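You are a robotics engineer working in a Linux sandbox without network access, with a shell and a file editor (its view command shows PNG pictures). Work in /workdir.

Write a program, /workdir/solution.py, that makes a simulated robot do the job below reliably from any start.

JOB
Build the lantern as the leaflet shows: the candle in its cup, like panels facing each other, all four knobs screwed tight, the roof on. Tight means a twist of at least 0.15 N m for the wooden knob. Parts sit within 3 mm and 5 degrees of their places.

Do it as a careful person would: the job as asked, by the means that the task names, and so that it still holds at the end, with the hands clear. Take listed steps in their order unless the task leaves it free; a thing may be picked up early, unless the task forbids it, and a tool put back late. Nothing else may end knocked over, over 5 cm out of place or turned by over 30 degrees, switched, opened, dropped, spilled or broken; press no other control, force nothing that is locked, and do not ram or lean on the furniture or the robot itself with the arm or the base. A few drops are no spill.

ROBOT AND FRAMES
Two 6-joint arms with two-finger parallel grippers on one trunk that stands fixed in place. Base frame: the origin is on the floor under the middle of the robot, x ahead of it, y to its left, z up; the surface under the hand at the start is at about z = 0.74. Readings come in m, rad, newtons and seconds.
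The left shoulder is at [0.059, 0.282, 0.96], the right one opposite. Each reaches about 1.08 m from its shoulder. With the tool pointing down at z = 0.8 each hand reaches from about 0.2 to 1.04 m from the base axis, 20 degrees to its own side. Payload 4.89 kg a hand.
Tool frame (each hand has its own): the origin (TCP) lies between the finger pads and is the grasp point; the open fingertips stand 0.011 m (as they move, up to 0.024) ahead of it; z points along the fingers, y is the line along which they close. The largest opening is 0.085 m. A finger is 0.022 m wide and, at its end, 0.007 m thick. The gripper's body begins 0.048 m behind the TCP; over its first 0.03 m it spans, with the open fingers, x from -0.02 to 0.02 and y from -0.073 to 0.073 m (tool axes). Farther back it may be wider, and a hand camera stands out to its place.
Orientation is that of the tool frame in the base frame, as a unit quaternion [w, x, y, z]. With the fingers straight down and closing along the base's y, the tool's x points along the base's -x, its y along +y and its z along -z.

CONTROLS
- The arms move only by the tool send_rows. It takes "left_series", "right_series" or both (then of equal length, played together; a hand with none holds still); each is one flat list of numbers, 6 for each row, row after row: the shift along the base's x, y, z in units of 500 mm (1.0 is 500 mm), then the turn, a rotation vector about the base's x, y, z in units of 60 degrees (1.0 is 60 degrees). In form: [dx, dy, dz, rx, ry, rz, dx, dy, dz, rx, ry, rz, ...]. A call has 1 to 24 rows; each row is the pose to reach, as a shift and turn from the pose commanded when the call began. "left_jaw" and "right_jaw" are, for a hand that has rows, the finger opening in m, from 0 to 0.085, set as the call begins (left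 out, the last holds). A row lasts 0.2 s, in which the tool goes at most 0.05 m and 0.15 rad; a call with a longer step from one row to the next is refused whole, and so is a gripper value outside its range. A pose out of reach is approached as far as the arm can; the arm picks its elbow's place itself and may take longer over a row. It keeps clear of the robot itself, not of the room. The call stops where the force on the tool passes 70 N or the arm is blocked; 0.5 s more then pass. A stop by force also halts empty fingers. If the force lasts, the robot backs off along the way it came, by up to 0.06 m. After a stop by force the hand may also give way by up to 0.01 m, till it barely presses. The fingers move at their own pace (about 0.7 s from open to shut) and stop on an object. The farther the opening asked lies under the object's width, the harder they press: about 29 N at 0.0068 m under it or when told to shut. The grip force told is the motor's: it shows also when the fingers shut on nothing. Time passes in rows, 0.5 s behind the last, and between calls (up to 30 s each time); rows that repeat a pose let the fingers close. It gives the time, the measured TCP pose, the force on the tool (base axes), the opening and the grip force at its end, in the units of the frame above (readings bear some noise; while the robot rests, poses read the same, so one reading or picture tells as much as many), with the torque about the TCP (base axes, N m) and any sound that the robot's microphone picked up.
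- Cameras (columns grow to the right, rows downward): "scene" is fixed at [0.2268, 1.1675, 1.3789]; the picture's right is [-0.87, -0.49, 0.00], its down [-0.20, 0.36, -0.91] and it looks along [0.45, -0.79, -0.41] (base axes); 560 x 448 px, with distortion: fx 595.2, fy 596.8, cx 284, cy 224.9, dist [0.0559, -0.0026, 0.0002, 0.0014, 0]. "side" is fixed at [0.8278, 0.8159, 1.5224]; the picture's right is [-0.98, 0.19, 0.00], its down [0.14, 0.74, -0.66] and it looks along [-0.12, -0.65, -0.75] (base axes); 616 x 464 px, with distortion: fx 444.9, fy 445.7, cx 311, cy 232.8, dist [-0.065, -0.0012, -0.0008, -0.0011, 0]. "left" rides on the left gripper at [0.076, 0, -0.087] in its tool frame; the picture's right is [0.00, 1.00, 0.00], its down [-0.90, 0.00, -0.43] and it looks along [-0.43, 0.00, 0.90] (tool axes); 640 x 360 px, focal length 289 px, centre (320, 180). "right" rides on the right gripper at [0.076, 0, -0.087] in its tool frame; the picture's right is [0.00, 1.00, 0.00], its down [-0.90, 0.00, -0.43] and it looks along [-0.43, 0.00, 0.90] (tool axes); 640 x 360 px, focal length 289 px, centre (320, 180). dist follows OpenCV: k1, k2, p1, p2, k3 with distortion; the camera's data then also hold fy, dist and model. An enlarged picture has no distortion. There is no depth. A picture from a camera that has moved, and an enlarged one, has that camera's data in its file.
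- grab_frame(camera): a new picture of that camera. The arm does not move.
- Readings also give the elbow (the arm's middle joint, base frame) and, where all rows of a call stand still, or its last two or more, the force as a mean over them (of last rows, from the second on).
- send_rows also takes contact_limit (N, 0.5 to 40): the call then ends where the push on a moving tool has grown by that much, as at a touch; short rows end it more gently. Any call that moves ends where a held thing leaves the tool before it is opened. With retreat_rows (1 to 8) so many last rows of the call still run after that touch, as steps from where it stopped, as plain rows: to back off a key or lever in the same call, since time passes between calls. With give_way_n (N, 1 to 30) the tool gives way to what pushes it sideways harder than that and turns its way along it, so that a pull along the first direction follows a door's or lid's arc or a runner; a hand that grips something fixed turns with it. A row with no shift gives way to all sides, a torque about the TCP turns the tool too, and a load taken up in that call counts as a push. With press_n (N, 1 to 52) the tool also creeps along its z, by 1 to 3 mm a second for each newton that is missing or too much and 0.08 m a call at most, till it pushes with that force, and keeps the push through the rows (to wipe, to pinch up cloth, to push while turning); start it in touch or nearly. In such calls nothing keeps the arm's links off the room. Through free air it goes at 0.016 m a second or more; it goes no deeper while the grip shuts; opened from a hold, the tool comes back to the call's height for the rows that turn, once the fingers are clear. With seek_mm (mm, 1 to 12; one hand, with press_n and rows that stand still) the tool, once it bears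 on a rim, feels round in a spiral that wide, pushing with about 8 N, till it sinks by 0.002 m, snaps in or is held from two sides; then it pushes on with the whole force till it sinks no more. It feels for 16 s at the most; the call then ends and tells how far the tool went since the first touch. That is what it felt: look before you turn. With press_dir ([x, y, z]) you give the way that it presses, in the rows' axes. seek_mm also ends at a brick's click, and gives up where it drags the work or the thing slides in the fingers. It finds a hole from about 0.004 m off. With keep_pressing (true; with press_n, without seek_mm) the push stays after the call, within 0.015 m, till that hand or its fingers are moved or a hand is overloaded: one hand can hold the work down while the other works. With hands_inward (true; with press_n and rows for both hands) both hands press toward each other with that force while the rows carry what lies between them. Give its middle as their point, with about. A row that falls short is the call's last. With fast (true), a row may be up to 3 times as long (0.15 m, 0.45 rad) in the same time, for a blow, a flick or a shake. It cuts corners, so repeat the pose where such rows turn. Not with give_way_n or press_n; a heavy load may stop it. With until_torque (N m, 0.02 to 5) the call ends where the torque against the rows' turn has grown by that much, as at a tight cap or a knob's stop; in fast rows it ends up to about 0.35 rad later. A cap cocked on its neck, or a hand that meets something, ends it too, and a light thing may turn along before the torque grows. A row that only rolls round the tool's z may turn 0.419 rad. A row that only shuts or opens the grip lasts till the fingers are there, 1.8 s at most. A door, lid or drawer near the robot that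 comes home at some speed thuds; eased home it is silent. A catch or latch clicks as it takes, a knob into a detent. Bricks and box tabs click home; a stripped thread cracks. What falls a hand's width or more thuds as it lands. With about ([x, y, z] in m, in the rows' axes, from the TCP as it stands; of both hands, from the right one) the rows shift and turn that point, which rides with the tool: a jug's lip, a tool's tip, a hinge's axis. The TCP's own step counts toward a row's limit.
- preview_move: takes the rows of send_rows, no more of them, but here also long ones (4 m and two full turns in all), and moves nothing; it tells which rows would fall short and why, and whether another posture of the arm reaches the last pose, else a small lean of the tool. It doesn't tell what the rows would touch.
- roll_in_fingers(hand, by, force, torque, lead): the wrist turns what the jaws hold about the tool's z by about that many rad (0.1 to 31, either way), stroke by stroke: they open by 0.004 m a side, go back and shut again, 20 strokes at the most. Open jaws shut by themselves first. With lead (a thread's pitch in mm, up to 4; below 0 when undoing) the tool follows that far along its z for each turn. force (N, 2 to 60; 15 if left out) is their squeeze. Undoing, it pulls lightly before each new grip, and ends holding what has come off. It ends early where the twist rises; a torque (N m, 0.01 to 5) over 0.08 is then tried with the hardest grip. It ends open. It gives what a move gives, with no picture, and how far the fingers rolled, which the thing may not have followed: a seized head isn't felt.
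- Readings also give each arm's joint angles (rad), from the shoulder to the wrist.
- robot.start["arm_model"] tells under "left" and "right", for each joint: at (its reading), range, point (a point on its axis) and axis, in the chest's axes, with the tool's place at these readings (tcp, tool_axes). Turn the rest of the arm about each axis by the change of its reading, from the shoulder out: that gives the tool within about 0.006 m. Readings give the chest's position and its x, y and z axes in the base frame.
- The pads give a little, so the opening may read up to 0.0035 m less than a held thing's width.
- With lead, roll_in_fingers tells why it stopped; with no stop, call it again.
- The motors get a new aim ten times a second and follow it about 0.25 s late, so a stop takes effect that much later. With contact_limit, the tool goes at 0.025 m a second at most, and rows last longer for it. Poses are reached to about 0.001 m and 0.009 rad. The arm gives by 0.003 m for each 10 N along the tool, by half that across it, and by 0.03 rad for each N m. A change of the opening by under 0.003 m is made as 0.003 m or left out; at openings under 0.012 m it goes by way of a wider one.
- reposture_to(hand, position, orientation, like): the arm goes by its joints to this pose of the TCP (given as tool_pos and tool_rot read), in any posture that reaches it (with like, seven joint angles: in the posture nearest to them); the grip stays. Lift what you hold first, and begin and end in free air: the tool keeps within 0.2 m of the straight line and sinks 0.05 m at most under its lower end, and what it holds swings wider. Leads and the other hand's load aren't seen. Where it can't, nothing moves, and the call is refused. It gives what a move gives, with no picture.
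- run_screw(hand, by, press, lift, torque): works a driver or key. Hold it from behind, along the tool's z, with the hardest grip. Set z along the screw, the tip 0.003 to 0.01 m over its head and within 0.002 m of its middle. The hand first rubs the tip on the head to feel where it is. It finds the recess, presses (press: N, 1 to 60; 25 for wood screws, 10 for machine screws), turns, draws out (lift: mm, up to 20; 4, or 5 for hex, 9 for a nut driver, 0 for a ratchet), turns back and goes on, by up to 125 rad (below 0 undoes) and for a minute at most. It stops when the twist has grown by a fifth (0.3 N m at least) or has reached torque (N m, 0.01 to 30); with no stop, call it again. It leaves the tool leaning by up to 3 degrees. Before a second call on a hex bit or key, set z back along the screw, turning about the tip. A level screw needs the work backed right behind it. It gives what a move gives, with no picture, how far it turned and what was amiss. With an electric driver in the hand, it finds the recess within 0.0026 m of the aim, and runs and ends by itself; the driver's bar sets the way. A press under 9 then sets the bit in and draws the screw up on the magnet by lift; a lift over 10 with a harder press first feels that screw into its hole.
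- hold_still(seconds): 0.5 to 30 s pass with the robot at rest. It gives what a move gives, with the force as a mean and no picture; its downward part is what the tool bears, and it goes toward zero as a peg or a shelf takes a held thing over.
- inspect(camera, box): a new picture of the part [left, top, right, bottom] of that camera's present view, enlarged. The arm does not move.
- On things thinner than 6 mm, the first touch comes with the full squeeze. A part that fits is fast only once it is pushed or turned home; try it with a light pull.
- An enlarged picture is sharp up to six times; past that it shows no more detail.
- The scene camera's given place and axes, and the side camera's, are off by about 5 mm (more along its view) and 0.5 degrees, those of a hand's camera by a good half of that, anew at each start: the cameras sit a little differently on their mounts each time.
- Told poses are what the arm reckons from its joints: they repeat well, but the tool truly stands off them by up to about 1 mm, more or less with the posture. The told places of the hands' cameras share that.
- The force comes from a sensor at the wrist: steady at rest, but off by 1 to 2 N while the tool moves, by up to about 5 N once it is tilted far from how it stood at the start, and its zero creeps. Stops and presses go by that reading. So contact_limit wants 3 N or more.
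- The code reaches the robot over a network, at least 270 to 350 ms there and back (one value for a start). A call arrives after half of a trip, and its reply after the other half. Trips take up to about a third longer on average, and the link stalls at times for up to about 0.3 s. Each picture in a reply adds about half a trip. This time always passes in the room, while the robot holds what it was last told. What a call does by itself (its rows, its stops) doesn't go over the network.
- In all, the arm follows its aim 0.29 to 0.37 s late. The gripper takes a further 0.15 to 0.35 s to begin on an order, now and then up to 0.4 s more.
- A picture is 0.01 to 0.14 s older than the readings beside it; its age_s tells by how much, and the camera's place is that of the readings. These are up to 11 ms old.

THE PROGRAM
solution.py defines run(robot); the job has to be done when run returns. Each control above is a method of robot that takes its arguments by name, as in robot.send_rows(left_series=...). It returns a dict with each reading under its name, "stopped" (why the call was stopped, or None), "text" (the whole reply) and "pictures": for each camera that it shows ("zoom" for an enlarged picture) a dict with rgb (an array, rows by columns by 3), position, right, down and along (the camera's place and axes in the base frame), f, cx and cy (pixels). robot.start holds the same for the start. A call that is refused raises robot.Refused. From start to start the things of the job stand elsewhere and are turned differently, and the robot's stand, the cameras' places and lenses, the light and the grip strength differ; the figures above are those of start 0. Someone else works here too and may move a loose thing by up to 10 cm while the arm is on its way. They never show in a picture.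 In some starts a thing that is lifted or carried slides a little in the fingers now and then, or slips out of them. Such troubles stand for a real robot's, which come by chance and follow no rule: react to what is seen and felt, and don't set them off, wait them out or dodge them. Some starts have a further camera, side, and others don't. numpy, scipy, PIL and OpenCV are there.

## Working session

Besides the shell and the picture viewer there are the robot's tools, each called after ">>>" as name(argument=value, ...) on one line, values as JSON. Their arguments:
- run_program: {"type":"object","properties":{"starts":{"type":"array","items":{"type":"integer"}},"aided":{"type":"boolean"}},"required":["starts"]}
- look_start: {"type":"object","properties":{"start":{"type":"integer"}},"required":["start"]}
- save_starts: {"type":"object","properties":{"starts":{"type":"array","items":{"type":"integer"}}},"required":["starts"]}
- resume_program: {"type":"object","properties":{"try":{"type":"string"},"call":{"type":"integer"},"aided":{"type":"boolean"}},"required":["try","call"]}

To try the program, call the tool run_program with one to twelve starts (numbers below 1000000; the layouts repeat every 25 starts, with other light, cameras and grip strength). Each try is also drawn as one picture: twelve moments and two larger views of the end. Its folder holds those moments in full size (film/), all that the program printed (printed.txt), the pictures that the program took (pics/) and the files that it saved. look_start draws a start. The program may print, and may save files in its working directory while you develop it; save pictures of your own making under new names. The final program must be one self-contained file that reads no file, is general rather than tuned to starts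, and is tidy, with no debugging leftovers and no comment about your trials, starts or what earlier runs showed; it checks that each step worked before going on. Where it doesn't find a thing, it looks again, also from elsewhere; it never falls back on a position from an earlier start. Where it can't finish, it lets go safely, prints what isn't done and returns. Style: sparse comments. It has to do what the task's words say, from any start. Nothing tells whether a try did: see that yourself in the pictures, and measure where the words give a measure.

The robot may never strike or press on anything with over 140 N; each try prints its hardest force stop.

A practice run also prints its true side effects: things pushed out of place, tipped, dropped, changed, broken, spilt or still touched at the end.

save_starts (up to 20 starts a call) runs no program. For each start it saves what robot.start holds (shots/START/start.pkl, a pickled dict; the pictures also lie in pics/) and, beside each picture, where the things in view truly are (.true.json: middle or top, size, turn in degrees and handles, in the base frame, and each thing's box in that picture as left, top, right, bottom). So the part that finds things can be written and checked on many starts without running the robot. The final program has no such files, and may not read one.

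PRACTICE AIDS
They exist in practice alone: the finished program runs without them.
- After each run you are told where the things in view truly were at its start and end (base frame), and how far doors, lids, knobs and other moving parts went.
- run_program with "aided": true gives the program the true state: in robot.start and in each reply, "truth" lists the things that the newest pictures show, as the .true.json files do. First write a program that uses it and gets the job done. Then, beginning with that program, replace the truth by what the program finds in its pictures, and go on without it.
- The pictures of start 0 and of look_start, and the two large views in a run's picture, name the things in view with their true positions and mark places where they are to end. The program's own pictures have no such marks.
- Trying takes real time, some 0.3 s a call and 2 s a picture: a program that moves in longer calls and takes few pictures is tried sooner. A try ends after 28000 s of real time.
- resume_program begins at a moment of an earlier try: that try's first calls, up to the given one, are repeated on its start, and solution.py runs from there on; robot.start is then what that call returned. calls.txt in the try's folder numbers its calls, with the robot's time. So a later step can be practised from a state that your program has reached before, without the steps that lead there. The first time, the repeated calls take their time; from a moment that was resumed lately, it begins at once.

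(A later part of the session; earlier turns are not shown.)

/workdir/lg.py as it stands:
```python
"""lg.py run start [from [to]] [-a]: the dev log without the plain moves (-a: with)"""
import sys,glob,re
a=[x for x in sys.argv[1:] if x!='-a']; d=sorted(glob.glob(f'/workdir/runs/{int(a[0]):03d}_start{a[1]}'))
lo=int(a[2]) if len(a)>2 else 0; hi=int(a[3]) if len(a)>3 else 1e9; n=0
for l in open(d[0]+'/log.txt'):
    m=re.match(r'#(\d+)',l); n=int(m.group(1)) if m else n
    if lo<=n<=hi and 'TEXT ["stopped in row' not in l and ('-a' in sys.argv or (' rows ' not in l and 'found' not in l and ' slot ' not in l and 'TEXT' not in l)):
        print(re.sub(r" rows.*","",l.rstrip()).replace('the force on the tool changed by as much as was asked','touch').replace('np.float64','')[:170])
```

```bash
cd /workdir; wc -l src/*.py; ls runs | tail -15
```

```text
   234 src/a_geometry.py
   191 src/b_parts.py
   289 src/c_vision.py
   142 src/d_search.py
   165 src/e_arm.py
   338 src/f_plan.py
   612 src/g_job.py
  1971 total
025_start7
026_start13
026_start2
026_start21
026_start3
026_start5
027_start52
027_start53
027_start54
027_start58
027_start59
027_start60
027_start63
027_start64
027_start65
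```

```bash
cd /workdir; cat src/g_job.py
```

```text
# ---------------------------------------------------------------- the job

PARKING = np.array([0.45, 0.42, 1.1])
# Where the left hand looks from: x, y, its turn and its forward tilt in degrees.
LOOKOUTS = ((0.62, 0.40, 0, 0), (0.80, 0.50, -70, 0), (0.80, 0.30, -70, 0), (0.77, 0.10, -70, 0), (0.78, 0.12, 0, 35),
            (0.77, 0.05, 70, 0), (0.80, 0.25, 70, 0), (0.82, 0.45, 70, 0), (0.80, 0.42, -20, 35))
SLID = np.array([0.004, 0.002, 0.008, 0.01, 0.01, 0.02])
SWUNG = np.array([0.008, 0.002, 0.008, 0.02, 0.08, 0.02])
IN_PLACE = np.array([0.001, 0.001, 0.0006, 0.002, 0.002, 0.01])
SEATED = np.array([0.002, 0.002, 0.003, 0.01, 0.01, 0.05])
TIGHT, THREAD_PITCH, KNOB_HOLD = 0.25, 1.0, 0.031
SURE, LIKELY = 0.36, 0.26
SETBACKS = 4
UPRIGHT = np.array([rot_z(turn * DEG) for turn in range(0, 360, 15)])

POST_FOOT = BOARD - 4
FRAME_FOOT = POST_FOOT + POST_LENGTH
FRAME_TOP = FRAME_FOOT + FRAME_HEIGHT
SIDES = [rot_z(k * np.pi / 2) @ site(0, RODS[0, 1], BOARD) for k in range(4)]
# For each kind, in the leaflet's order: its seats in the base's frame, how far above a seat (mm) it meets a rim,
# and the kind that it fits into.
Step = collections.namedtuple("Step", "seats rims host")
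STEPS = {CUP: Step([site(z=BOARD - 4)], [4], BASE),
         CANDLE: Step([site(z=BOARD)], [14], CUP),
         POST: Step([site(x, y, POST_FOOT) for x, y in RODS], [ROD_TOP - POST_FOOT, 4], BASE),
         ARCHED: Step(SIDES, [FRAME_FOOT - BOARD], POST),
         CROSSED: Step(SIDES, [FRAME_FOOT - BOARD], POST),
         FRAME: Step([site(z=FRAME_FOOT)], [ROD_TOP - FRAME_FOOT], BASE),
         KNOB: Step([site(x, y, FRAME_TOP) for x, y in RODS], [ROD_TOP - FRAME_TOP], BASE),
         ROOF: Step([site(z=FRAME_TOP - 7)], [7], FRAME)}
PROBES = sorted(box(range(-2, 3), range(-2, 3), [0]) * MM, key=norm)[:13]
GROOVE_PROBES = box([0], (0, 0.5, -0.5, 1, -1), [0]) * MM


def leeway(rim):
    """How far a part's height may be misjudged before it is unclear on which side of a rim it is."""
    return np.clip(0.6 * rim, 2.4 * MM, 7.5 * MM)


class GivingUp(Exception):
    """The job cannot be finished."""


class Builder:
    def __init__(self, robot):
        self.robot = robot
        self.hands = [Hand(robot, name) for name in HANDS]
        self.calibrated = set()
        self.scene = Scene()
        self.rounds = -1
        self.last_seen = []

    # ------------------------------------------------ getting about

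    def park(self, hand):
        goal = shift(*PARKING * hand.mirror) @ DOWN
        if norm(goal[:3, 3] - hand.pose[:3, 3]) > 0.02:
            self.drive(hand, goal)

    def drive(self, hand, goal, jaw=None):
        load = (hand.held.shape, hand.grip) if hand.held else None
        opening = hand.opening if jaw is None else max(jaw, hand.opening)
        poses = self.scene.route(hand, hand.pose, goal, opening, self.scene.bodies(hand.held), load,
                                 careful=bool(load))
        if not poses:
            raise Trouble(f"the {hand.name} hand finds no clear way")
        hand.move(poses, jaw=jaw)

    def travel(self, hand, goal, jaw=None):
        for other in self.hands:
            if other is not hand:
                self.park(other)
        self.drive(hand, goal, jaw)

    # ------------------------------------------------ looking

    def look_round(self, sway):
        views = []
        for hand in self.hands:
            for x, y, turn, tilt in LOOKOUTS:
                self.travel(hand, shift(x - 0.02 * abs(sway), y * hand.side, 1.05)
                            @ rot_z((turn + 25 * sway) * hand.side * DEG) @ rot_y(-tilt * DEG) @ DOWN, WIDE_OPEN)
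                views.append(hand.look())
                if hand not in self.calibrated and hand.calibrate():
                    self.calibrated.add(hand)
        return views

    def survey(self):
        """Finds the base and everything that is not built in yet."""
        for _ in range(3):
            self.rounds += 1
            missing = self.take_stock(Survey(self.look_round((self.rounds + 1) % 3 - 1)))
            if not missing:
                return
            print("Not found yet:", ", ".join(missing))
        if missing != [LEAFLET.name]:
            raise GivingUp("the " + " and the ".join(missing) + " cannot be found")

    def take_stock(self, survey):
        """Rebuilds the scene from a survey; gives the names of what is missing."""
        scene = self.scene
        scene.corners = survey.corners if scene.corners is None else scene.corners
        self.last_seen += scene.loose(*STEPS)
        built = scene.built(*STEPS)
        scene.things = scene.all(LEAFLET, RACK) + (scene.all(BASE) + built if built else [])
        if built:
            views = clear_views(survey.views, scene.base.pose[:3, 3], [], 12) or survey.views
            self.measure_lantern(views[::-1][:8], 0.11, 45 * DEG, least=0.2)
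        kinds = LEAFLET, BASE, RACK, ARCHED, CROSSED, FRAME, ROOF, CUP, POST, CANDLE, KNOB
        for look, least in ((self.standing, SURE), (self.on_lantern, SURE), (self.toppled, SURE), (self.perched, LIKELY)):
            for kind in filter(scene.lacks, kinds):
                found, survey.candidates[kind] = survey.candidates[kind] + look(survey, kind), []
                for merit, thing in sorted(found, key=lambda pair: -pair[0]):
                    if scene.lacks(kind) and scene.has_room_for(thing):
                        if merit > least:
                            scene.things.append(thing)
                        else:
                            survey.candidates[kind].append((merit, thing))
                        if merit > 0.1: dbg('  found', kind.name, thing.pose, look.__name__, round(merit, 2))  # dbg
        for candle in scene.loose(CANDLE):
            if candle.fallen:
                candle.pose = flame_first(survey.views, candle.pose, scene.bodies(candle))
        missing = list(filter(scene.lacks, kinds))
        self.last_seen = [thing for thing in self.last_seen if thing.kind in missing]
        return [kind.name for kind in missing]

    def standing(self, survey, kind):
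        """Things that may be of this kind and stand as at the start, each with its score."""
        scene = self.scene
        if kind is RACK:
            return [(np.mean([0] + [merit for merit, _ in self.panels_in(survey, fit.pose)]) + 0.1, Thing(kind, fit.pose))
                    for fit in survey.search(FULL_RACK, FULL_RACK.upright, scene.bodies(), 6)]
        if kind in PANELS:
            return [pair for rack in scene.all(RACK) for pair in self.panels_in(survey, rack.pose) if pair[1].kind is kind]
        return [(fit.score, Thing(kind, fit.pose))
                for fit in survey.search(kind, kind.upright, scene.bodies(), 3 + 2 * scene.lacks(kind))]

    def on_lantern(self, survey, kind):
        """The same for the open seats, if it is this kind's turn."""
        scene, found = self.scene, []
        if scene.all(BASE) and kind is next((due for due in STEPS if len(scene.built(due)) < due.count), None):
            for seat in self.open_seats(kind)[::len(kind.turns)]:
                views = clear_views(survey.views, (scene.base.pose @ seat)[:3, 3] + kind.shape.height * UP, []) or survey.views
                fit, seated = self.fit_seat(views, kind, seat, scene.bodies())
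                thing = Thing(kind, fit.pose, PERCHED)
                if seated or kind is KNOB:
                    scene.seat(thing, seat, fit.pose)
                found.append((score(views, kind, fit, scene.bodies()) - 0.08, thing))
        return found

    def toppled(self, survey, kind):
        """The same for things that have fallen on the table."""
        ways = [(kind, kind.upright), (FLAT[kind], FLAT[kind].tipped)] if kind in PANELS else [(kind, kind.tipped)]
        return [(fit.score, Thing(form, fit.pose))
                for form, rests in ways for fit in survey.search(form, rests, self.scene.bodies(), 6)]

    def perched(self, survey, kind):
        """The same for things that have come to rest on others, near where they were last or may be now."""
        hints = [lost for lost in self.last_seen[::-1] if lost.kind is kind
                 and all(norm(lost.pose[:3, 3] - twin.pose[:3, 3]) > 0.01 for twin in self.scene.all(kind))][:1]
        hints += [thing for _, thing in survey.candidates[kind] if hints and thing.spread is RESTING][:1]
        return [(fit.score, Thing(form, fit.pose, PERCHED)) for hint in hints for form in {kind, FLAT.get(kind, kind)}
                for fit in survey.search_near(form, apply(hint.pose, hint.shape.middle), self.scene.bodies())]

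    def panels_in(self, survey, rack):
        """For each slot of a rack, the panel that suits it best and its score."""
        found = []
        for slot in SLOTS:
            others = [body for body in self.scene.bodies() if body[0] is not ARCHED.shape and body[0] is not RACK.shape]
            others += [(RACK.shape, rack)] + [(ARCHED.shape, rack @ other) for other in SLOTS if other is not slot]
            views = clear_views(survey.views, (rack @ slot @ site(z=PANEL_HEIGHT))[:3, 3], others)
            if views:
                fit = locate(views, ARCHED.shape, rack @ slot, 3 * MM, 0, others)
                match, kind = max(((colour_match(views, kind, fit.pose, others), kind) for kind in PANELS),
                                  key=lambda pair: pair[0])
                dbg('  slot', kind.name, fit.pose, round(fit.quality, 2), round(match, 2))  # dbg
                found.append((1.25 * fit.quality * np.sqrt(match), Thing(kind, fit.pose)))
        return found

    def surroundings(self, *without):
        """All that may hide something, held things included."""
        return (self.scene.bodies(*without, *(hand.held for hand in self.hands))
                + [(hand.held.shape, hand.pose @ hand.grip) for hand in self.hands if hand.held])

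    def measure(self, views, thing, reach=6 * MM, swing=4 * DEG):
        """Finds a thing anew near where it was; tells how far it was off."""
        others = self.surroundings(thing)
        swing *= bool(thing.shape.period) or thing.fallen
        fit = locate(views, thing.shape, thing.pose, reach, swing, others, thing.spread)
        for T, swing in thing.lookalikes():
            rival = locate(views, thing.shape, T, reach, swing, others, thing.spread)
            dbg('  flipped', round(fit.quality, 2), round(rival.quality, 2))  # dbg
            fit = rival if rival.quality > 1.08 * fit.quality else fit
        change = offset(thing.pose, fit.pose)
        dbg('  measure', thing.kind.name, fit.pose, change, 'q %.2f n %d' % (fit.quality, fit.count))  # dbg
        dbg_draw('measure', views, [(thing.shape, fit.pose)], others)  # dbg
        if fit.quality < (0.3 if norm(change[:3]) < 2.5 * MM else 0.45) or fit.count < 25:
            raise Trouble(f"the {thing.kind.name} is not where it was")
        self.scene.put(thing, fit.pose)
        return norm(change[:3]) + norm(change[3:]) * max(0.04, thing.shape.radius)

    def measure_lantern(self, views, reach=5 * MM, swing=2 * DEG, slack=0.0, least=0.28):
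        """Finds the base anew, with all that is built on it; a shift under slack is put down to a poor view."""
        scene = self.scene
        parts = scene.built(FRAME, KNOB, ROOF) or scene.built(*STEPS)
        whole = joined([(BASE.shape, np.eye(4))] + [(part.shape, part.seat) for part in parts])
        others = self.surroundings(scene.base, *parts)
        upright = shift(*scene.base.pose[:2, 3], TABLE) @ rot_z(heading(scene.base.pose))
        fit = locate(views, whole, upright, reach, swing, others)
        change = norm(fit.pose[:2, 3] - upright[:2, 3])
        dbg('  lantern', fit.pose, offset(scene.base.pose, fit.pose), 'q %.2f n %d' % (fit.quality, fit.count))  # dbg
        dbg_draw('lantern', views, [(whole, fit.pose)], others)  # dbg
        if fit.quality < least + 0.1 * (change > 2.5 * MM) or fit.count < 25:
            raise Trouble("the lantern is not where it was")
        if change > slack:
            scene.put(scene.base, fit.pose)

    def measure_grip(self, hand, views):
        """Finds how the held thing sits in the fingers."""
        thing, views = hand.held, [view.in_tool() for view in views]
        slid = [Fit(views, thing.shape, shift(x * MM, 0, z * MM) @ hand.grip, SLID, reach=1.2 * MM, prior=hand.grip)
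                for x in (-2.3, 0, 2.3) for z in range(-12, 13, 2)]
        fit = max(slid, key=lambda fit: fit.quality - 0.04 * (norm(offset(hand.grip, fit.pose)[:3]) > 2.5 * MM))
        swings = [rot_y(angle * DEG) @ hand.grip for angle in range(-20, 21, 2)]
        swung = best_guess(views, thing.shape, swings, grid(14 * MM, MM, (1, 0, 0), (0, 0, 1)), MM, [])[0]
        swung = Fit(views, thing.shape, swung, SWUNG)
        if swung.quality > 1.15 * fit.quality:
            fit = swung
        dbg('  grip', thing.kind.name, offset(hand.grip, fit.pose), 'q %.2f %.2f n %d' % (fit.quality, swung.quality, fit.count))  # dbg
        dbg_draw('grip', views[::-1], [(thing.shape, fit.pose)], [])  # dbg
        if fit.quality > 0.25:
            hand.grip = fit.pose

    # ------------------------------------------------ taking and setting down

    def close_in(self, hand, thing, grasp, opening):
        """Goes over a thing and looks at it; tells whether it lies as was thought."""
        self.travel(hand, self.scene.standoff(hand, thing, grasp), opening)
        swing = thing.shape.period / 2 if thing.kind is KNOB else 4 * DEG
        return self.measure([hand.look()], thing, swing=swing) < 4 * MM

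    def take(self, hand, thing, grasp, lift=LIFT):
        goal = thing.pose @ grasp
        hand.move(line(hand.pose, goal, 0.01), contact_limit=6)
        hand.set_jaw(0)
        dbg('  width', hand.opening)  # dbg
        if not -4.5 * MM < hand.opening - thing.form.width < (5 if thing.fallen else 2.5) * MM:
            raise Trouble(f"the fingers did not get the {thing.kind.name}")
        hand.held, hand.grip = thing, inv(hand.pose) @ thing.pose
        centred = inv(grasp)
        hand.grip = moved(hand.grip, offset(hand.grip, centred) * [0, 1, 0, 1, 0, 1])
        hand.move(line(hand.pose, raised(hand.pose, lift), 0.008))

    def release(self, hand, rise):
        thing = hand.held
        self.scene.put(thing, hand.pose @ hand.grip)
        hand.held = None
        hand.set_jaw(thing.form.width + 0.009)
        if thing.form is not thing.kind:
            hand.move(line(hand.pose, hand.pose @ shift(z=-0.016), 0.005))
        hand.move(line(hand.pose, hand.pulled_in(raised(hand.pose, rise)), 0.02))

    def set_down(self, hand, target, anyhow=False):
        """Puts the held thing on the table, or a panel back into the rack; anyhow lets go even where it rests too high."""
        thing = hand.held
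        rims = [RACK_DEPTH] if thing.kind in PANELS and lowest(thing.shape, target) > TABLE + 3 * MM else []
        self.travel(hand, hand.pulled_in(raised(target @ inv(hand.grip), 0.03 + sum(rims) * MM)))
< truncated lines 270-320 >
...f.scene
        for _ in range(20):
            base = scene.base
            if scene.stretch(self.hands, np.r_[base.pose[:2, 3], heading(base.pose)]) < 0.6:
                return
            pull = scene.plan_base(self.hands)
            if not pull:
                return
            hand, grasp, poses, way, blockers = pull
            dbg('base', hand.name, base.pose @ grasp, poses[0], poses[-1], way[-1], [b.kind.name for b in blockers])  # dbg
            if blockers:
                plan = self.carry(blockers[0], lambda: self.plan_aside(blockers[0], [(base.shape, T) for T in way]))
                self.set_down(plan.hand, plan.target)
            elif self.close_in(hand, base, grasp, 0.022):
                self.take(hand, base, grasp, 0.008)
                hand.move([raised(T @ grasp, 0.008) for T in subdivided(poses, 0.008)])
                hand.move(line(hand.pose, poses[-1] @ grasp, 0.002))
                self.release(hand, 0.07)
                scene.put(base, poses[-1])
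                self.measure([hand.look()], base, 0.03, 20 * DEG)

    # ------------------------------------------------ building in

    def open_seats(self, kind):
        seats = STEPS[kind].seats
        rivals = self.scene.built(*(PANELS if kind in PANELS else [kind]))
        free = [S for S in seats if all(norm(S[:2, 3] - other.seat[:2, 3]) > 0.02 for other in rivals)]
        if kind in PANELS:
            for twin in self.scene.built(kind):
                free = [S for S in free if norm(S[:2, 3] + twin.seat[:2, 3]) < 0.02]
        return [S @ turn for S in free for turn in kind.turns]

    def hover(self, kind):
        return (STEPS[kind].rims[0] + 26) * MM

    def plan_building(self, thing):
        targets = [self.scene.base.pose @ seat for seat in self.open_seats(thing.kind)]
        return self.scene.plan(self.hands, thing, targets, self.hover(thing.kind), upright=thing.kind is KNOB)

    def build_in(self, kind):
        """Takes one more part of this kind to its seat, by way of the table where one move won't do."""
        scene = self.scene
        loose = sorted(scene.loose(kind), key=lambda t: min(norm(t.pose[:2, 3] - h.shoulder[:2]) for h in self.hands))
        if not loose:
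            raise Trouble(f"no {kind.name} is found")
        thing = loose[0]
        thing.moves += 1
        if thing.moves > 5:
            raise Trouble(f"the {kind.name} cannot be brought to the lantern")
        rehearsal = kind is FRAME and thing.spread is RESTING and self.plan_building(thing)
        if rehearsal:
            # The held frame hides the lantern from the hand's camera.
            self.travel(rehearsal.hand, raised(rehearsal.target @ rehearsal.grasp, rehearsal.hover))
            self.measure_lantern([rehearsal.hand.look()])
        plan = self.carry(thing, lambda: self.plan_righting(thing) if thing.fallen else (
            self.plan_building(thing) or self.plan_aside(thing, then=lambda: self.plan_building(thing))))
        if lowest(thing.shape, plan.target) < TABLE + 0.01:
            thing.spread = RESTING
            self.set_down(plan.hand, plan.target)
        else:
            self.insert(plan.hand, inv(scene.base.pose) @ plan.target)

    def aim(self, hand, seat):
        """Looks at the held part and at what it fits into; gives the pose where the part is to sit."""
        scene, thing = self.scene, hand.held
        step = STEPS[thing.kind]
        hand.move([hand.pose])
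        wide = hand.look()
        rim, held = raised(scene.base.pose @ seat, step.rims[0] * MM), hand.pose @ hand.grip
        foot = thing.shape.vertices * [1, 1, 0]
        near = [hand.close_up(wide, np.vstack([apply(rim, foot), apply(held, thing.shape.vertices)]))]
        if thing.kind in PANELS:
            corner = foot[norm(apply(held, foot) - wide.camera[:3, 3]).argmin()] + square(0.04, 0)
            near.append(hand.close_up(wide, np.vstack([apply(rim, corner), apply(held, corner)])))
        self.measure_grip(hand, near)
        self.measure_lantern([wide], slack=3.5 * MM * (thing.kind is FRAME))
        hosts = [scene.base] if step.host is BASE else [
            part for part in scene.built(step.host) if norm(part.seat[:2, 3] - seat[:2, 3]) < 0.08]
        shape = joined([(host.shape, inv(scene.base.pose) @ host.pose) for host in hosts])
        fit = Fit(near, shape, scene.base.pose, IN_PLACE, self.surroundings(*hosts), 1.2 * MM)
        dbg('  near', offset(scene.base.pose @ seat, fit.pose @ seat), 'q %.2f n %d' % (fit.quality, fit.count))  # dbg
        dbg_draw('near', near[::-1], [(shape, fit.pose)], self.surroundings(*hosts))  # dbg
        return (fit.pose if fit.quality > 0.3 else scene.base.pose) @ seat

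    def pass_rim(self, hand, target, rim):
        """Lowers the held part past a rim, trying a step to each side where it bears on it; tells whether it is in."""
        def height():
            return (hand.pose @ hand.grip)[2, 3] - target[2, 3]

        def over(probe, level):
            return (target[:3, 3] + level * UP + hand.pose[:3, :3] @ probe * [1, 1, 0]
                    - hand.pose[:3, :3] @ hand.grip[:3, 3])

        level = rim + 3 * MM
        for probe in GROOVE_PROBES if hand.held.kind in PANELS else PROBES:
            if height() < level - MM:
                hand.creep(hand.pose[:3, 3] + (level - height()) * UP, 2 * MM, 15)
            hand.creep(over(probe, level), 6 * MM, 9)
            dbg('  over', offset(target, hand.pose @ hand.grip))  # dbg
            hand.creep(over(probe, rim - 11 * MM), limit=6)
            dbg('  probe', probe / MM, 'below rim %.1f' % ((rim - height()) / MM), 'ok' if height() < rim - leeway(rim) else 'no')  # dbg
            if height() < rim - leeway(rim):
                return True
            level = max(height(), rim) + 3.5 * MM
        return False

    def lower(self, hand, target, limit):
        """Lowers the held part straight down till it is borne; gives its height over the target."""
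        for step, above in ((6 * MM, 5 * MM), (MM, -8 * MM)):
            drop = (hand.pose @ hand.grip)[2, 3] - target[2, 3] - above
            if drop > 0 and not hand.creep(hand.pose[:3, 3] - drop * UP, step, limit):
                break
        dbg('  lowered', offset(target, hand.pose @ hand.grip))  # dbg
        return (hand.pose @ hand.grip)[2, 3] - target[2, 3]

    def slide_in(self, hand, target, rims):
        """Brings the held part past the rims and down to the target, easing it where it jams; tells whether it is home."""
        free = hand.force
        if not all(self.pass_rim(hand, target, rim * MM) for rim in rims):
            return False
        if rims and rims[-1] < 8:
            return True
        least, stuck = np.inf, 0
        while stuck < 4:
            height = self.lower(hand, target, 7 + 3 * stuck)
            if height < (8 if stuck else 3) * MM:
                return True
            stuck = 1 + stuck * (height > least - 4 * MM)
            least = min(least, height)
            push = (hand.force - free) * [1, 1, 0]
            hand.creep(hand.pose[:3, 3] + 2 * MM * UP + (norm(push) > 1.2) * MM * push / max(norm(push), 1), limit=20)
        return False

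    def insert(self, hand, seat):
        scene, thing = self.scene, hand.held
        kind, hover = thing.kind, self.hover(thing.kind)
        for twist in (0, 0.4, -0.4, 0, 0.7, -0.7):
            self.travel(hand, raised(scene.base.pose @ seat @ inv(hand.grip), hover))
            target = self.aim(hand, seat) @ rot_z(twist * DEG)
            if kind is KNOB:
                self.screw(hand, target)
                break
            if not kind.shape.period:
                target = target @ rot_z(heading(inv(target) @ hand.pose @ hand.grip))
            hand.square_up(target @ inv(hand.grip))
            if self.slide_in(hand, target, STEPS[kind].rims):
                self.release(hand, 0.05)
                break
            self.withdraw(hand, target[2, 3] + hover - (hand.pose @ hand.grip)[2, 3])
        else:
            raise Trouble(f"the {kind.name} does not go in")
        self.check_seat(hand, thing, seat)

    def screw(self, hand, target):
        """Sets the held knob on its rod and turns it down till it is tight."""
        tip = raised(target, STEPS[KNOB].rims[0] * MM)
        for level in (12 * MM, 5 * MM):
            hand.creep(tip[:3, 3] + level * UP - hand.pose[:3, :3] @ hand.grip[:3, 3], 6 * MM)
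        self.lower(hand, tip, 4)
        knob, hand.held = hand.held, None
        self.scene.put(knob, target)
        self.tighten(hand, knob)

    def tighten(self, hand, knob):
        """Turns the knob between the fingers till the wrist feels the twist, setting the hand square on it in between."""
        start = hand.pose
        for turn in (10, 31, 31, 31, 31):
            hand.note(self.robot.roll_in_fingers(hand=hand.name, by=turn, force=15, torque=TIGHT, lead=THREAD_PITCH))
            dbg(hand, 'roll', offset(knob.pose, hand.pose)[:3].round(4))  # dbg
            slipping = re.search(r"about ([0-9.]+) N m", hand.stopped or "")
            knob.tight = float(slipping[1]) >= 0.8 * TIGHT if slipping else "twist" in (hand.stopped or "")
            if knob.tight or hand.opening < KNOB.width / 2:
                break
            hand.move(line(hand.pose, shift(*knob.pose[:3, 3] + KNOB_HOLD * UP) @ rot_z(heading(hand.pose @ DOWN)) @ DOWN))
        hand.move(line(hand.pose, raised(hand.pose, 0.04), 0.02))
        hand.move(line(hand.pose, raised(start, 0.045)))
        if not knob.tight:
            raise Trouble("a knob does not get tight")

    def retighten(self, knob):
        def grasps():
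            return [(hand, shift(*knob.pose[:3, 3] + KNOB_HOLD * UP) @ rot_z(turn * DEG) @ DOWN)
                    for hand in self.hands for turn in (0, 90, -90)]

        choice = np.argmin([hand.strain(raised(T, 0.04)) for hand, T in grasps()])
        hand, T = grasps()[choice]
        self.travel(hand, hand.pulled_in(raised(T, 0.04)), KNOB.width + 0.014)
        self.measure_lantern([hand.look()])
        hand.move(line(hand.pose, grasps()[choice][1], 0.01), contact_limit=6)
        self.tighten(hand, knob)

    def fit_seat(self, views, kind, seat, others):
        """Looks for a part at a seat; gives the fit, and whether it shows the part sitting there."""
        target, rim = self.scene.base.pose @ seat, STEPS[kind].rims[-1] * MM
        swing = kind.shape.period / 2 * (kind is KNOB)
        fit, high = (locate(views, kind.shape, raised(target, up), 2 * MM, swing, others, SEATED) for up in (0, min(rim, 0.015)))
        fit = high if high.quality > 1.1 * fit.quality else fit
        error = offset(target, fit.pose)
        dbg('  check', kind.name, error, 'q %.2f %.2f n %d' % (fit.quality, high.quality, fit.count))  # dbg
        dbg_draw('check', views[::-1], [(kind.shape, fit.pose)], others)  # dbg
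        return fit, (fit.quality > 0.4 and fit.count > 20 and norm(error[:2]) < 3 * MM and error[2] < leeway(rim)
                     and norm(error[3:5]) < 3 * DEG)

    def check_seat(self, hand, thing, seat):
        """Looks whether a part that was let go sits in its place, in doubt from other sides too."""
        scene, above, views = self.scene, hand.pose, []
        for turn in (0, 50, -50):
            goal = hand.pulled_in(moved(above, [0, 0, 0.02, 0, 0, turn * DEG]))
            if turn and np.isfinite(hand.strain(goal)):
                self.travel(hand, goal)
            wide = hand.look()
            views.append(hand.close_up(wide, apply(scene.base.pose @ seat, thing.shape.vertices)))
            thing.seat = seat
            try:
                self.measure_lantern([wide])
            finally:
                thing.seat = None
            fit, seated = self.fit_seat(views, thing.kind, seat, self.surroundings(thing))
            if seated:
                return scene.seat(thing, seat, fit.pose)
        raise Trouble(f"the {thing.kind.name} does not sit in its place")

    # ------------------------------------------------ the whole

    def withdraw(self, hand, height):
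        if height > 0:
            hand.follow(line(hand.pose, hand.pulled_in(raised(hand.pose, height)), 0.01), contact_limit=20)

    def recover(self):
        """Leaves both hands empty and above everything; what is held goes back to where it was taken from."""
        for hand in self.hands:
            if hand.held and hand.held.kind is BASE:
                hand.follow(line(hand.pose, raised(hand.pose, -0.004), 0.002))
                hand.held = None
            if hand.held:
                self.withdraw(hand, CRUISE - lowest(hand.held.shape, hand.pose @ hand.grip))
                self.set_down(hand, hand.held.pose, anyhow=True)
            elif lowest(fingers(0), hand.pose) < CRUISE:
                hand.set_jaw(hand.opening + 0.01)
                self.withdraw(hand, CRUISE - lowest(fingers(0), hand.pose))

    def stand_clear(self):
        """Lets go and parks both hands; what cannot be taken back is lowered onto what lies under it."""
            self.recover()
        for hand in self.hands:
                if hand.held:
                    self.lower(hand, shift(z=TABLE), 5)
                    self.release(hand, 0.05)
                self.park(hand)

    def build(self):
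        self.survey()
        if not self.scene.built(POST):
            self.position_base()
        for knob in self.scene.built(KNOB):
            if not knob.tight:
                self.retighten(knob)
        for kind in STEPS:
            while len(self.scene.built(kind)) < kind.count:
                self.build_in(kind)

    def work(self):
        """Builds on after each setback from what a new survey shows, as long as that leads anywhere."""
        setbacks = 0
        while setbacks < SETBACKS:
            done = len(self.scene.built(*STEPS))
            try:
                self.recover()
                self.build()
                break
            except GivingUp as reason:
                print("Giving up:", reason)
                break
            except Exception as trouble:
                print("Setback:", trouble)
                dbg('SETBACK', trouble if isinstance(trouble, Trouble) else traceback.format_exc())  # dbg
                setbacks = 1 + setbacks * (len(self.scene.built(*STEPS)) == done)
        self.stand_clear()
        self.report()

    def report(self):
        shortfalls = [(f"{kind.name}: not built in", kind.count - len(self.scene.built(kind))) for kind in STEPS]
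        shortfalls.append(("knob: not tight", sum(not knob.tight for knob in self.scene.built(KNOB))))
        undone = [f"{what} ({count})" for what, count in shortfalls if count]
        print("Not done - " + "; ".join(undone) if undone else "The lantern is built.")


def run(robot):
    return dbg_run(Builder(robot))  # dbg
    Builder(robot).work()
```

```bash
cd /workdir; sed -n 262,325p src/g_job.py; python3 lg.py 027 63 | tail -90
```

```text
            hand.move(line(hand.pose, hand.pose @ shift(z=-0.016), 0.005))
        hand.move(line(hand.pose, hand.pulled_in(raised(hand.pose, rise)), 0.02))

    def set_down(self, hand, target, anyhow=False):
        """Puts the held thing on the table, or a panel back into the rack; anyhow lets go even where it rests too high."""
        thing = hand.held
        rims = [RACK_DEPTH] if thing.kind in PANELS and lowest(thing.shape, target) > TABLE + 3 * MM else []
        self.travel(hand, hand.pulled_in(raised(target @ inv(hand.grip), 0.03 + sum(rims) * MM)))
        self.measure_grip(hand, [hand.look()])
        hand.move(line(hand.pose, raised(target @ inv(hand.grip), 0.022 + sum(rims) * MM), 0.008, 0.04))
        hand.square_up(target @ inv(hand.grip))
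        if not self.slide_in(hand, target, rims) and not anyhow:
            raise Trouble(f"the {thing.kind.name} does not come to rest as it should")
        self.release(hand, 0.05)
        self.scene.put(thing, target)
        if not thing.fallen:
            thing.form = thing.kind

    def carry(self, thing, planner):
        """Picks a thing up by the planner's choice, planning anew if a close look shows it lying otherwise."""
        for _ in range(4):
            plan = planner()
            if not plan:
                raise Trouble(f"no way is clear to move the {thing.kind.name}")
            dbg('plan', thing.kind.name, plan.hand.name, thing.pose @ plan.grasp, '->', plan.target @ plan.grasp, round(plan.cost, 2))  # dbg
            if self.close_in(plan.hand, thing, plan.grasp, plan.opening):
                self.take(plan.hand, thing, plan.grasp)
                return plan
        raise Trouble(f"the {thing.kind.name} is not seen clearly")

    def plan_aside(self, thing, keep_out=(), then=None, rests=UPRIGHT):
        """A transfer to one of the rests at a free place on the table, from which the next transfer can be planned."""
        scene, start = self.scene, thing.pose
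        for spot in scene.free_spots(thing, rests[0], self.hands, keep_out):
            plan = scene.plan(self.hands, thing, shift(*spot) @ rests, 0.03, patience=100)
            if plan and then:
                thing.pose = plan.target
                plan = then() and plan
                thing.pose = start
            if plan:
                return plan
        return None

    def plan_righting(self, thing):
        """A transfer that stands a fallen thing up, or else one that lays it ready for that."""
        def standing_up():
            x, y, _ = apply(thing.pose, thing.shape.middle)
            return self.scene.plan(self.hands, thing, shift(x, y, TABLE) @ UPRIGHT, 0.03, patience=50)

        plan, lying = self.plan_aside(thing), thing.form.tipped[0][0] @ thing.form.turns
        for turn in (0, 180, 45, -45, 90, -90):
            plan = plan or self.plan_aside(thing, then=standing_up, rests=rot_z(turn * DEG) @ lying)
        return plan

    # ------------------------------------------------ the base

    def position_base(self):
        """Draws the base to where both hands can work on it, clearing its way first."""
        scene = self.scene
        for _ in range(20):
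            base = scene.base
            if scene.stretch(self.hands, np.r_[base.pose[:2, 3], heading(base.pose)]) < 0.6:
                return
            pull = scene.plan_base(self.hands)
#382 plan crossed panel left (888.5 214.4 854.3|89.7 t0.1) -> (740.7 26.1 875.6|78.2 t0.1) 0.05
#384   measure crossed panel (888.0 215.5 746.2|89.9 t0.1) <-0.41 1.16 0.31|-0.01 0.01 0.25> q 0.70 n 66
#386   width 0.0059
#393   grip crossed panel <-0.61 -0.16 -0.75|0.06 -0.25 -0.06> q 0.77 0.77 n 98
#393   lantern (687.7 37.3 740.6|78.1 t0.0) <-0.26 0.24 -0.39|0.09 0.06 -0.05> q 0.51 n 1191
#393   near <0.09 -0.16 0.17|0.01 -0.01 -0.01> q 0.75 n 174
#394   over <0.41 0.69 110.02|-0.14 0.14 0.25>
#395   probe [0. 0. 0.] below rim 10.9 ok
#397   lowered <-0.22 -0.05 -0.08|-0.32 -0.01 0.25>
#401   lantern (687.7 37.3 740.6|78.1 t0.0) <-0.03 0.00 0.02|-0.02 -0.02 -0.01> q 0.47 n 1336
#401   check crossed panel <-0.59 -0.80 -1.42|0.19 -0.03 0.11> q 0.86 0.48 n 36
#401 ===== top frame cpu 90 rss 352
#403   lantern (687.6 36.6 740.6|78.3 t0.1) <-0.10 -0.73 -0.04|-0.07 0.00 0.14> q 0.55 n 1442
#403 plan top frame left (875.8 72.0 763.6|-159.5 t0.1) -> (698.5 89.6 896.4|168.3 t0.1) 0.01
#405   measure top frame (893.6 21.8 740.5|20.6 t0.0) <-1.14 0.39 0.76|-0.03 0.01 0.07> q 0.71 n 299
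#407   width 0.042
#413   grip top frame <-0.02 -0.29 -0.66|0.01 0.13 -0.15> q 0.63 0.63 n 181
#413   lantern (687.9 35.6 739.9|78.4 t0.0) <0.34 -1.01 -0.69|0.03 0.08 0.10> q 0.60 n 362
#413   near <0.45 -0.19 -0.03|0.01 -0.00 0.09> q 0.83 n 102
#414   over <0.80 -0.42 21.29|0.20 0.27 0.11>
#415   probe [0. 0. 0.] below rim 0.2 no
#417   over <0.60 -0.32 20.89|0.20 0.27 0.11>
#418   probe [-1.  0.  0.] below rim 11.1 ok
#420   lowered <0.75 -0.13 0.58|0.19 0.15 0.11>
#424   lantern (688.2 36.4 740.8|78.4 t0.1) <0.61 -0.14 0.17|0.08 0.09 0.10> q 0.68 n 438
#424   check top frame <0.11 -0.01 0.08|-0.07 -0.12 0.03> q 0.66 0.34 n 279
#424 ===== knob cpu 93 rss 352
#424 plan knob right (756.1 -362.4 769.4|-144.4 t0.0) -> (646.3 100.3 912.3|-146.6 t0.1) 0.01
#427   flipped 0.64 0.65
#427   flipped 0.64 0.35
#427   flipped 0.64 0.47
#427   measure knob (755.9 -362.5 741.7|35.6 t0.0) <-0.22 -0.11 -0.20|0.00 -0.01 0.06> q 0.64 n 149
#429   width 0.0248
#436   grip knob <0.06 -0.00 -0.67|-0.06 0.16 0.01> q 0.72 0.70 n 113
#436   lantern (686.4 35.1 740.2|78.3 t0.1) <-1.81 -1.37 -0.59|0.03 -0.04 -0.02> q 0.44 n 426
#436   near <-0.47 -0.36 -0.07|0.01 -0.01 0.15> q 0.22 n 18
#439   lowered <-0.46 -1.03 2.47|-0.01 0.21 -0.09>
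#440 R (643.9 98.0 916.9|-116.9 t0.6) w0.0 F[-0.3, -0.2, 0.3] T[0.04, -0.04, 0.03] STOP[the grip shut on nothing] roll [-0.0005 -0.0009  0.0327]
#442 SETBACK a knob does not get tight
#480   lantern (688.0 36.1 740.6|78.4 t0.2) <1.60 1.02 0.43|-0.02 0.18 0.12> q 0.53 n 2831
#480   check knob <-1.77 1.32 0.46|-0.00 0.05 -22.59> q 0.16 0.17 n 616
#480   check knob <1.35 -2.10 -0.00|0.02 0.13 22.97> q 0.17 0.18 n 625
#480   check knob <-1.38 -0.42 5.18|0.14 -0.00 -9.84> q 0.18 0.18 n 544
#480   check knob <1.42 0.08 -0.25|-0.06 0.05 0.31> q 0.18 0.18 n 389
#480 ===== knob cpu 106 rss 352
#480 plan knob left (651.4 60.0 913.8|-152.8 t38.3) -> (695.0 -200.8 767.1|-150.0 t37.5) 2.58
#483   flipped 0.43 0.34
#483   flipped 0.43 0.46
#483   flipped 0.43 0.33
#483   measure knob (632.1 48.6 897.0|-173.2 t76.3) <-0.38 2.44 1.07|1.68 1.70 -10.96> q 0.43 n 145
#483 SETBACK the knob is not where it was
#520   lantern (687.3 36.4 740.3|78.3 t0.3) <-0.74 0.32 -0.26|-0.03 0.09 -0.12> q 0.56 n 3027
#520   check knob <0.02 1.44 -0.39|0.02 0.06 -3.72> q 0.19 0.20 n 758
#520   check knob <0.69 -0.06 0.76|-0.03 0.05 18.99> q 0.25 0.23 n 199
#520   check knob <2.08 1.55 0.80|0.10 0.05 -22.63> q 0.17 0.16 n 745
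#520   check knob <-2.79 -1.40 0.69|0.03 -0.03 21.77> q 0.15 0.16 n 762
#520 ===== knob cpu 125 rss 352
#520 plan knob right (639.8 68.5 914.5|-67.5 t46.2) -> (690.0 -199.0 767.6|-165.0 t45.0) 3.41
#522   flipped 0.44 0.37
#522   flipped 0.44 0.49
#522   flipped 0.49 0.32
#522   measure knob (636.6 64.0 896.5|114.8 t86.7) <-8.83 22.70 -2.89|-7.62 -9.09 -173.75> q 0.49 n 150
#522 plan knob right (646.3 39.2 913.6|-68.3 t41.7) -> (720.0 -199.0 767.6|165.0 t45.0) 3.16
#524   flipped 0.36 0.3
#524   flipped 0.36 0.34
#524   flipped 0.36 0.3
#524   measure knob (638.4 73.7 893.9|89.2 t85.6) <1.82 9.74 -2.61|-1.14 -0.02 -22.40> q 0.36 n 146
#524 SETBACK the knob is not where it was
#562   lantern (688.3 36.0 740.2|78.3 t0.1) <1.02 -0.43 -0.12|-0.03 -0.16 0.00> q 0.50 n 1974
#562   check knob <-1.69 1.45 -0.35|-0.00 -0.10 -4.39> q 0.20 0.20 n 558
#562   check knob <-1.19 -2.60 1.45|0.02 0.02 -3.70> q 0.21 0.19 n 461
#562   check knob <-0.49 -1.91 0.60|0.04 -0.04 20.00> q 0.12 0.14 n 575
#562   check knob <2.05 2.24 0.04|-0.01 0.02 -21.19> q 0.18 0.20 n 552
#562 ===== knob cpu 141 rss 352
#562 plan knob left (652.6 60.2 916.4|-122.8 t36.1) -> (690.6 -200.8 767.6|-158.0 t45.0) 3.79
#565   flipped 0.41 0.37
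#565   flipped 0.41 0.51
#565   flipped 0.51 0.3
#565   measure knob (646.5 40.8 895.3|-84.9 t87.6) <11.83 -2.50 -1.24|-5.38 13.76 62.01> q 0.51 n 142
#565 plan knob right (637.0 65.9 912.0|-70.3 t42.6) -> (690.0 -199.0 767.6|-165.0 t45.0) 3.28
#569   flipped 0.41 0.33
#569   flipped 0.41 0.47
#569   flipped 0.47 0.34
#569   measure knob (637.3 64.2 896.7|87.6 t88.3) <-9.12 23.40 1.36|0.36 -1.15 178.27> q 0.47 n 139
#569 plan knob right (646.1 38.5 913.0|-72.1 t43.3) -> (720.0 -199.0 767.6|165.0 t45.0) 3.24
#571   flipped 0.34 0.3
#571   flipped 0.34 0.35
#571   flipped 0.34 0.29
#571   measure knob (640.2 69.0 895.7|-110.5 t90.6) <2.91 4.78 -1.00|2.33 -0.55 -25.42> q 0.34 n 144
#571 SETBACK the knob is not where it was
```

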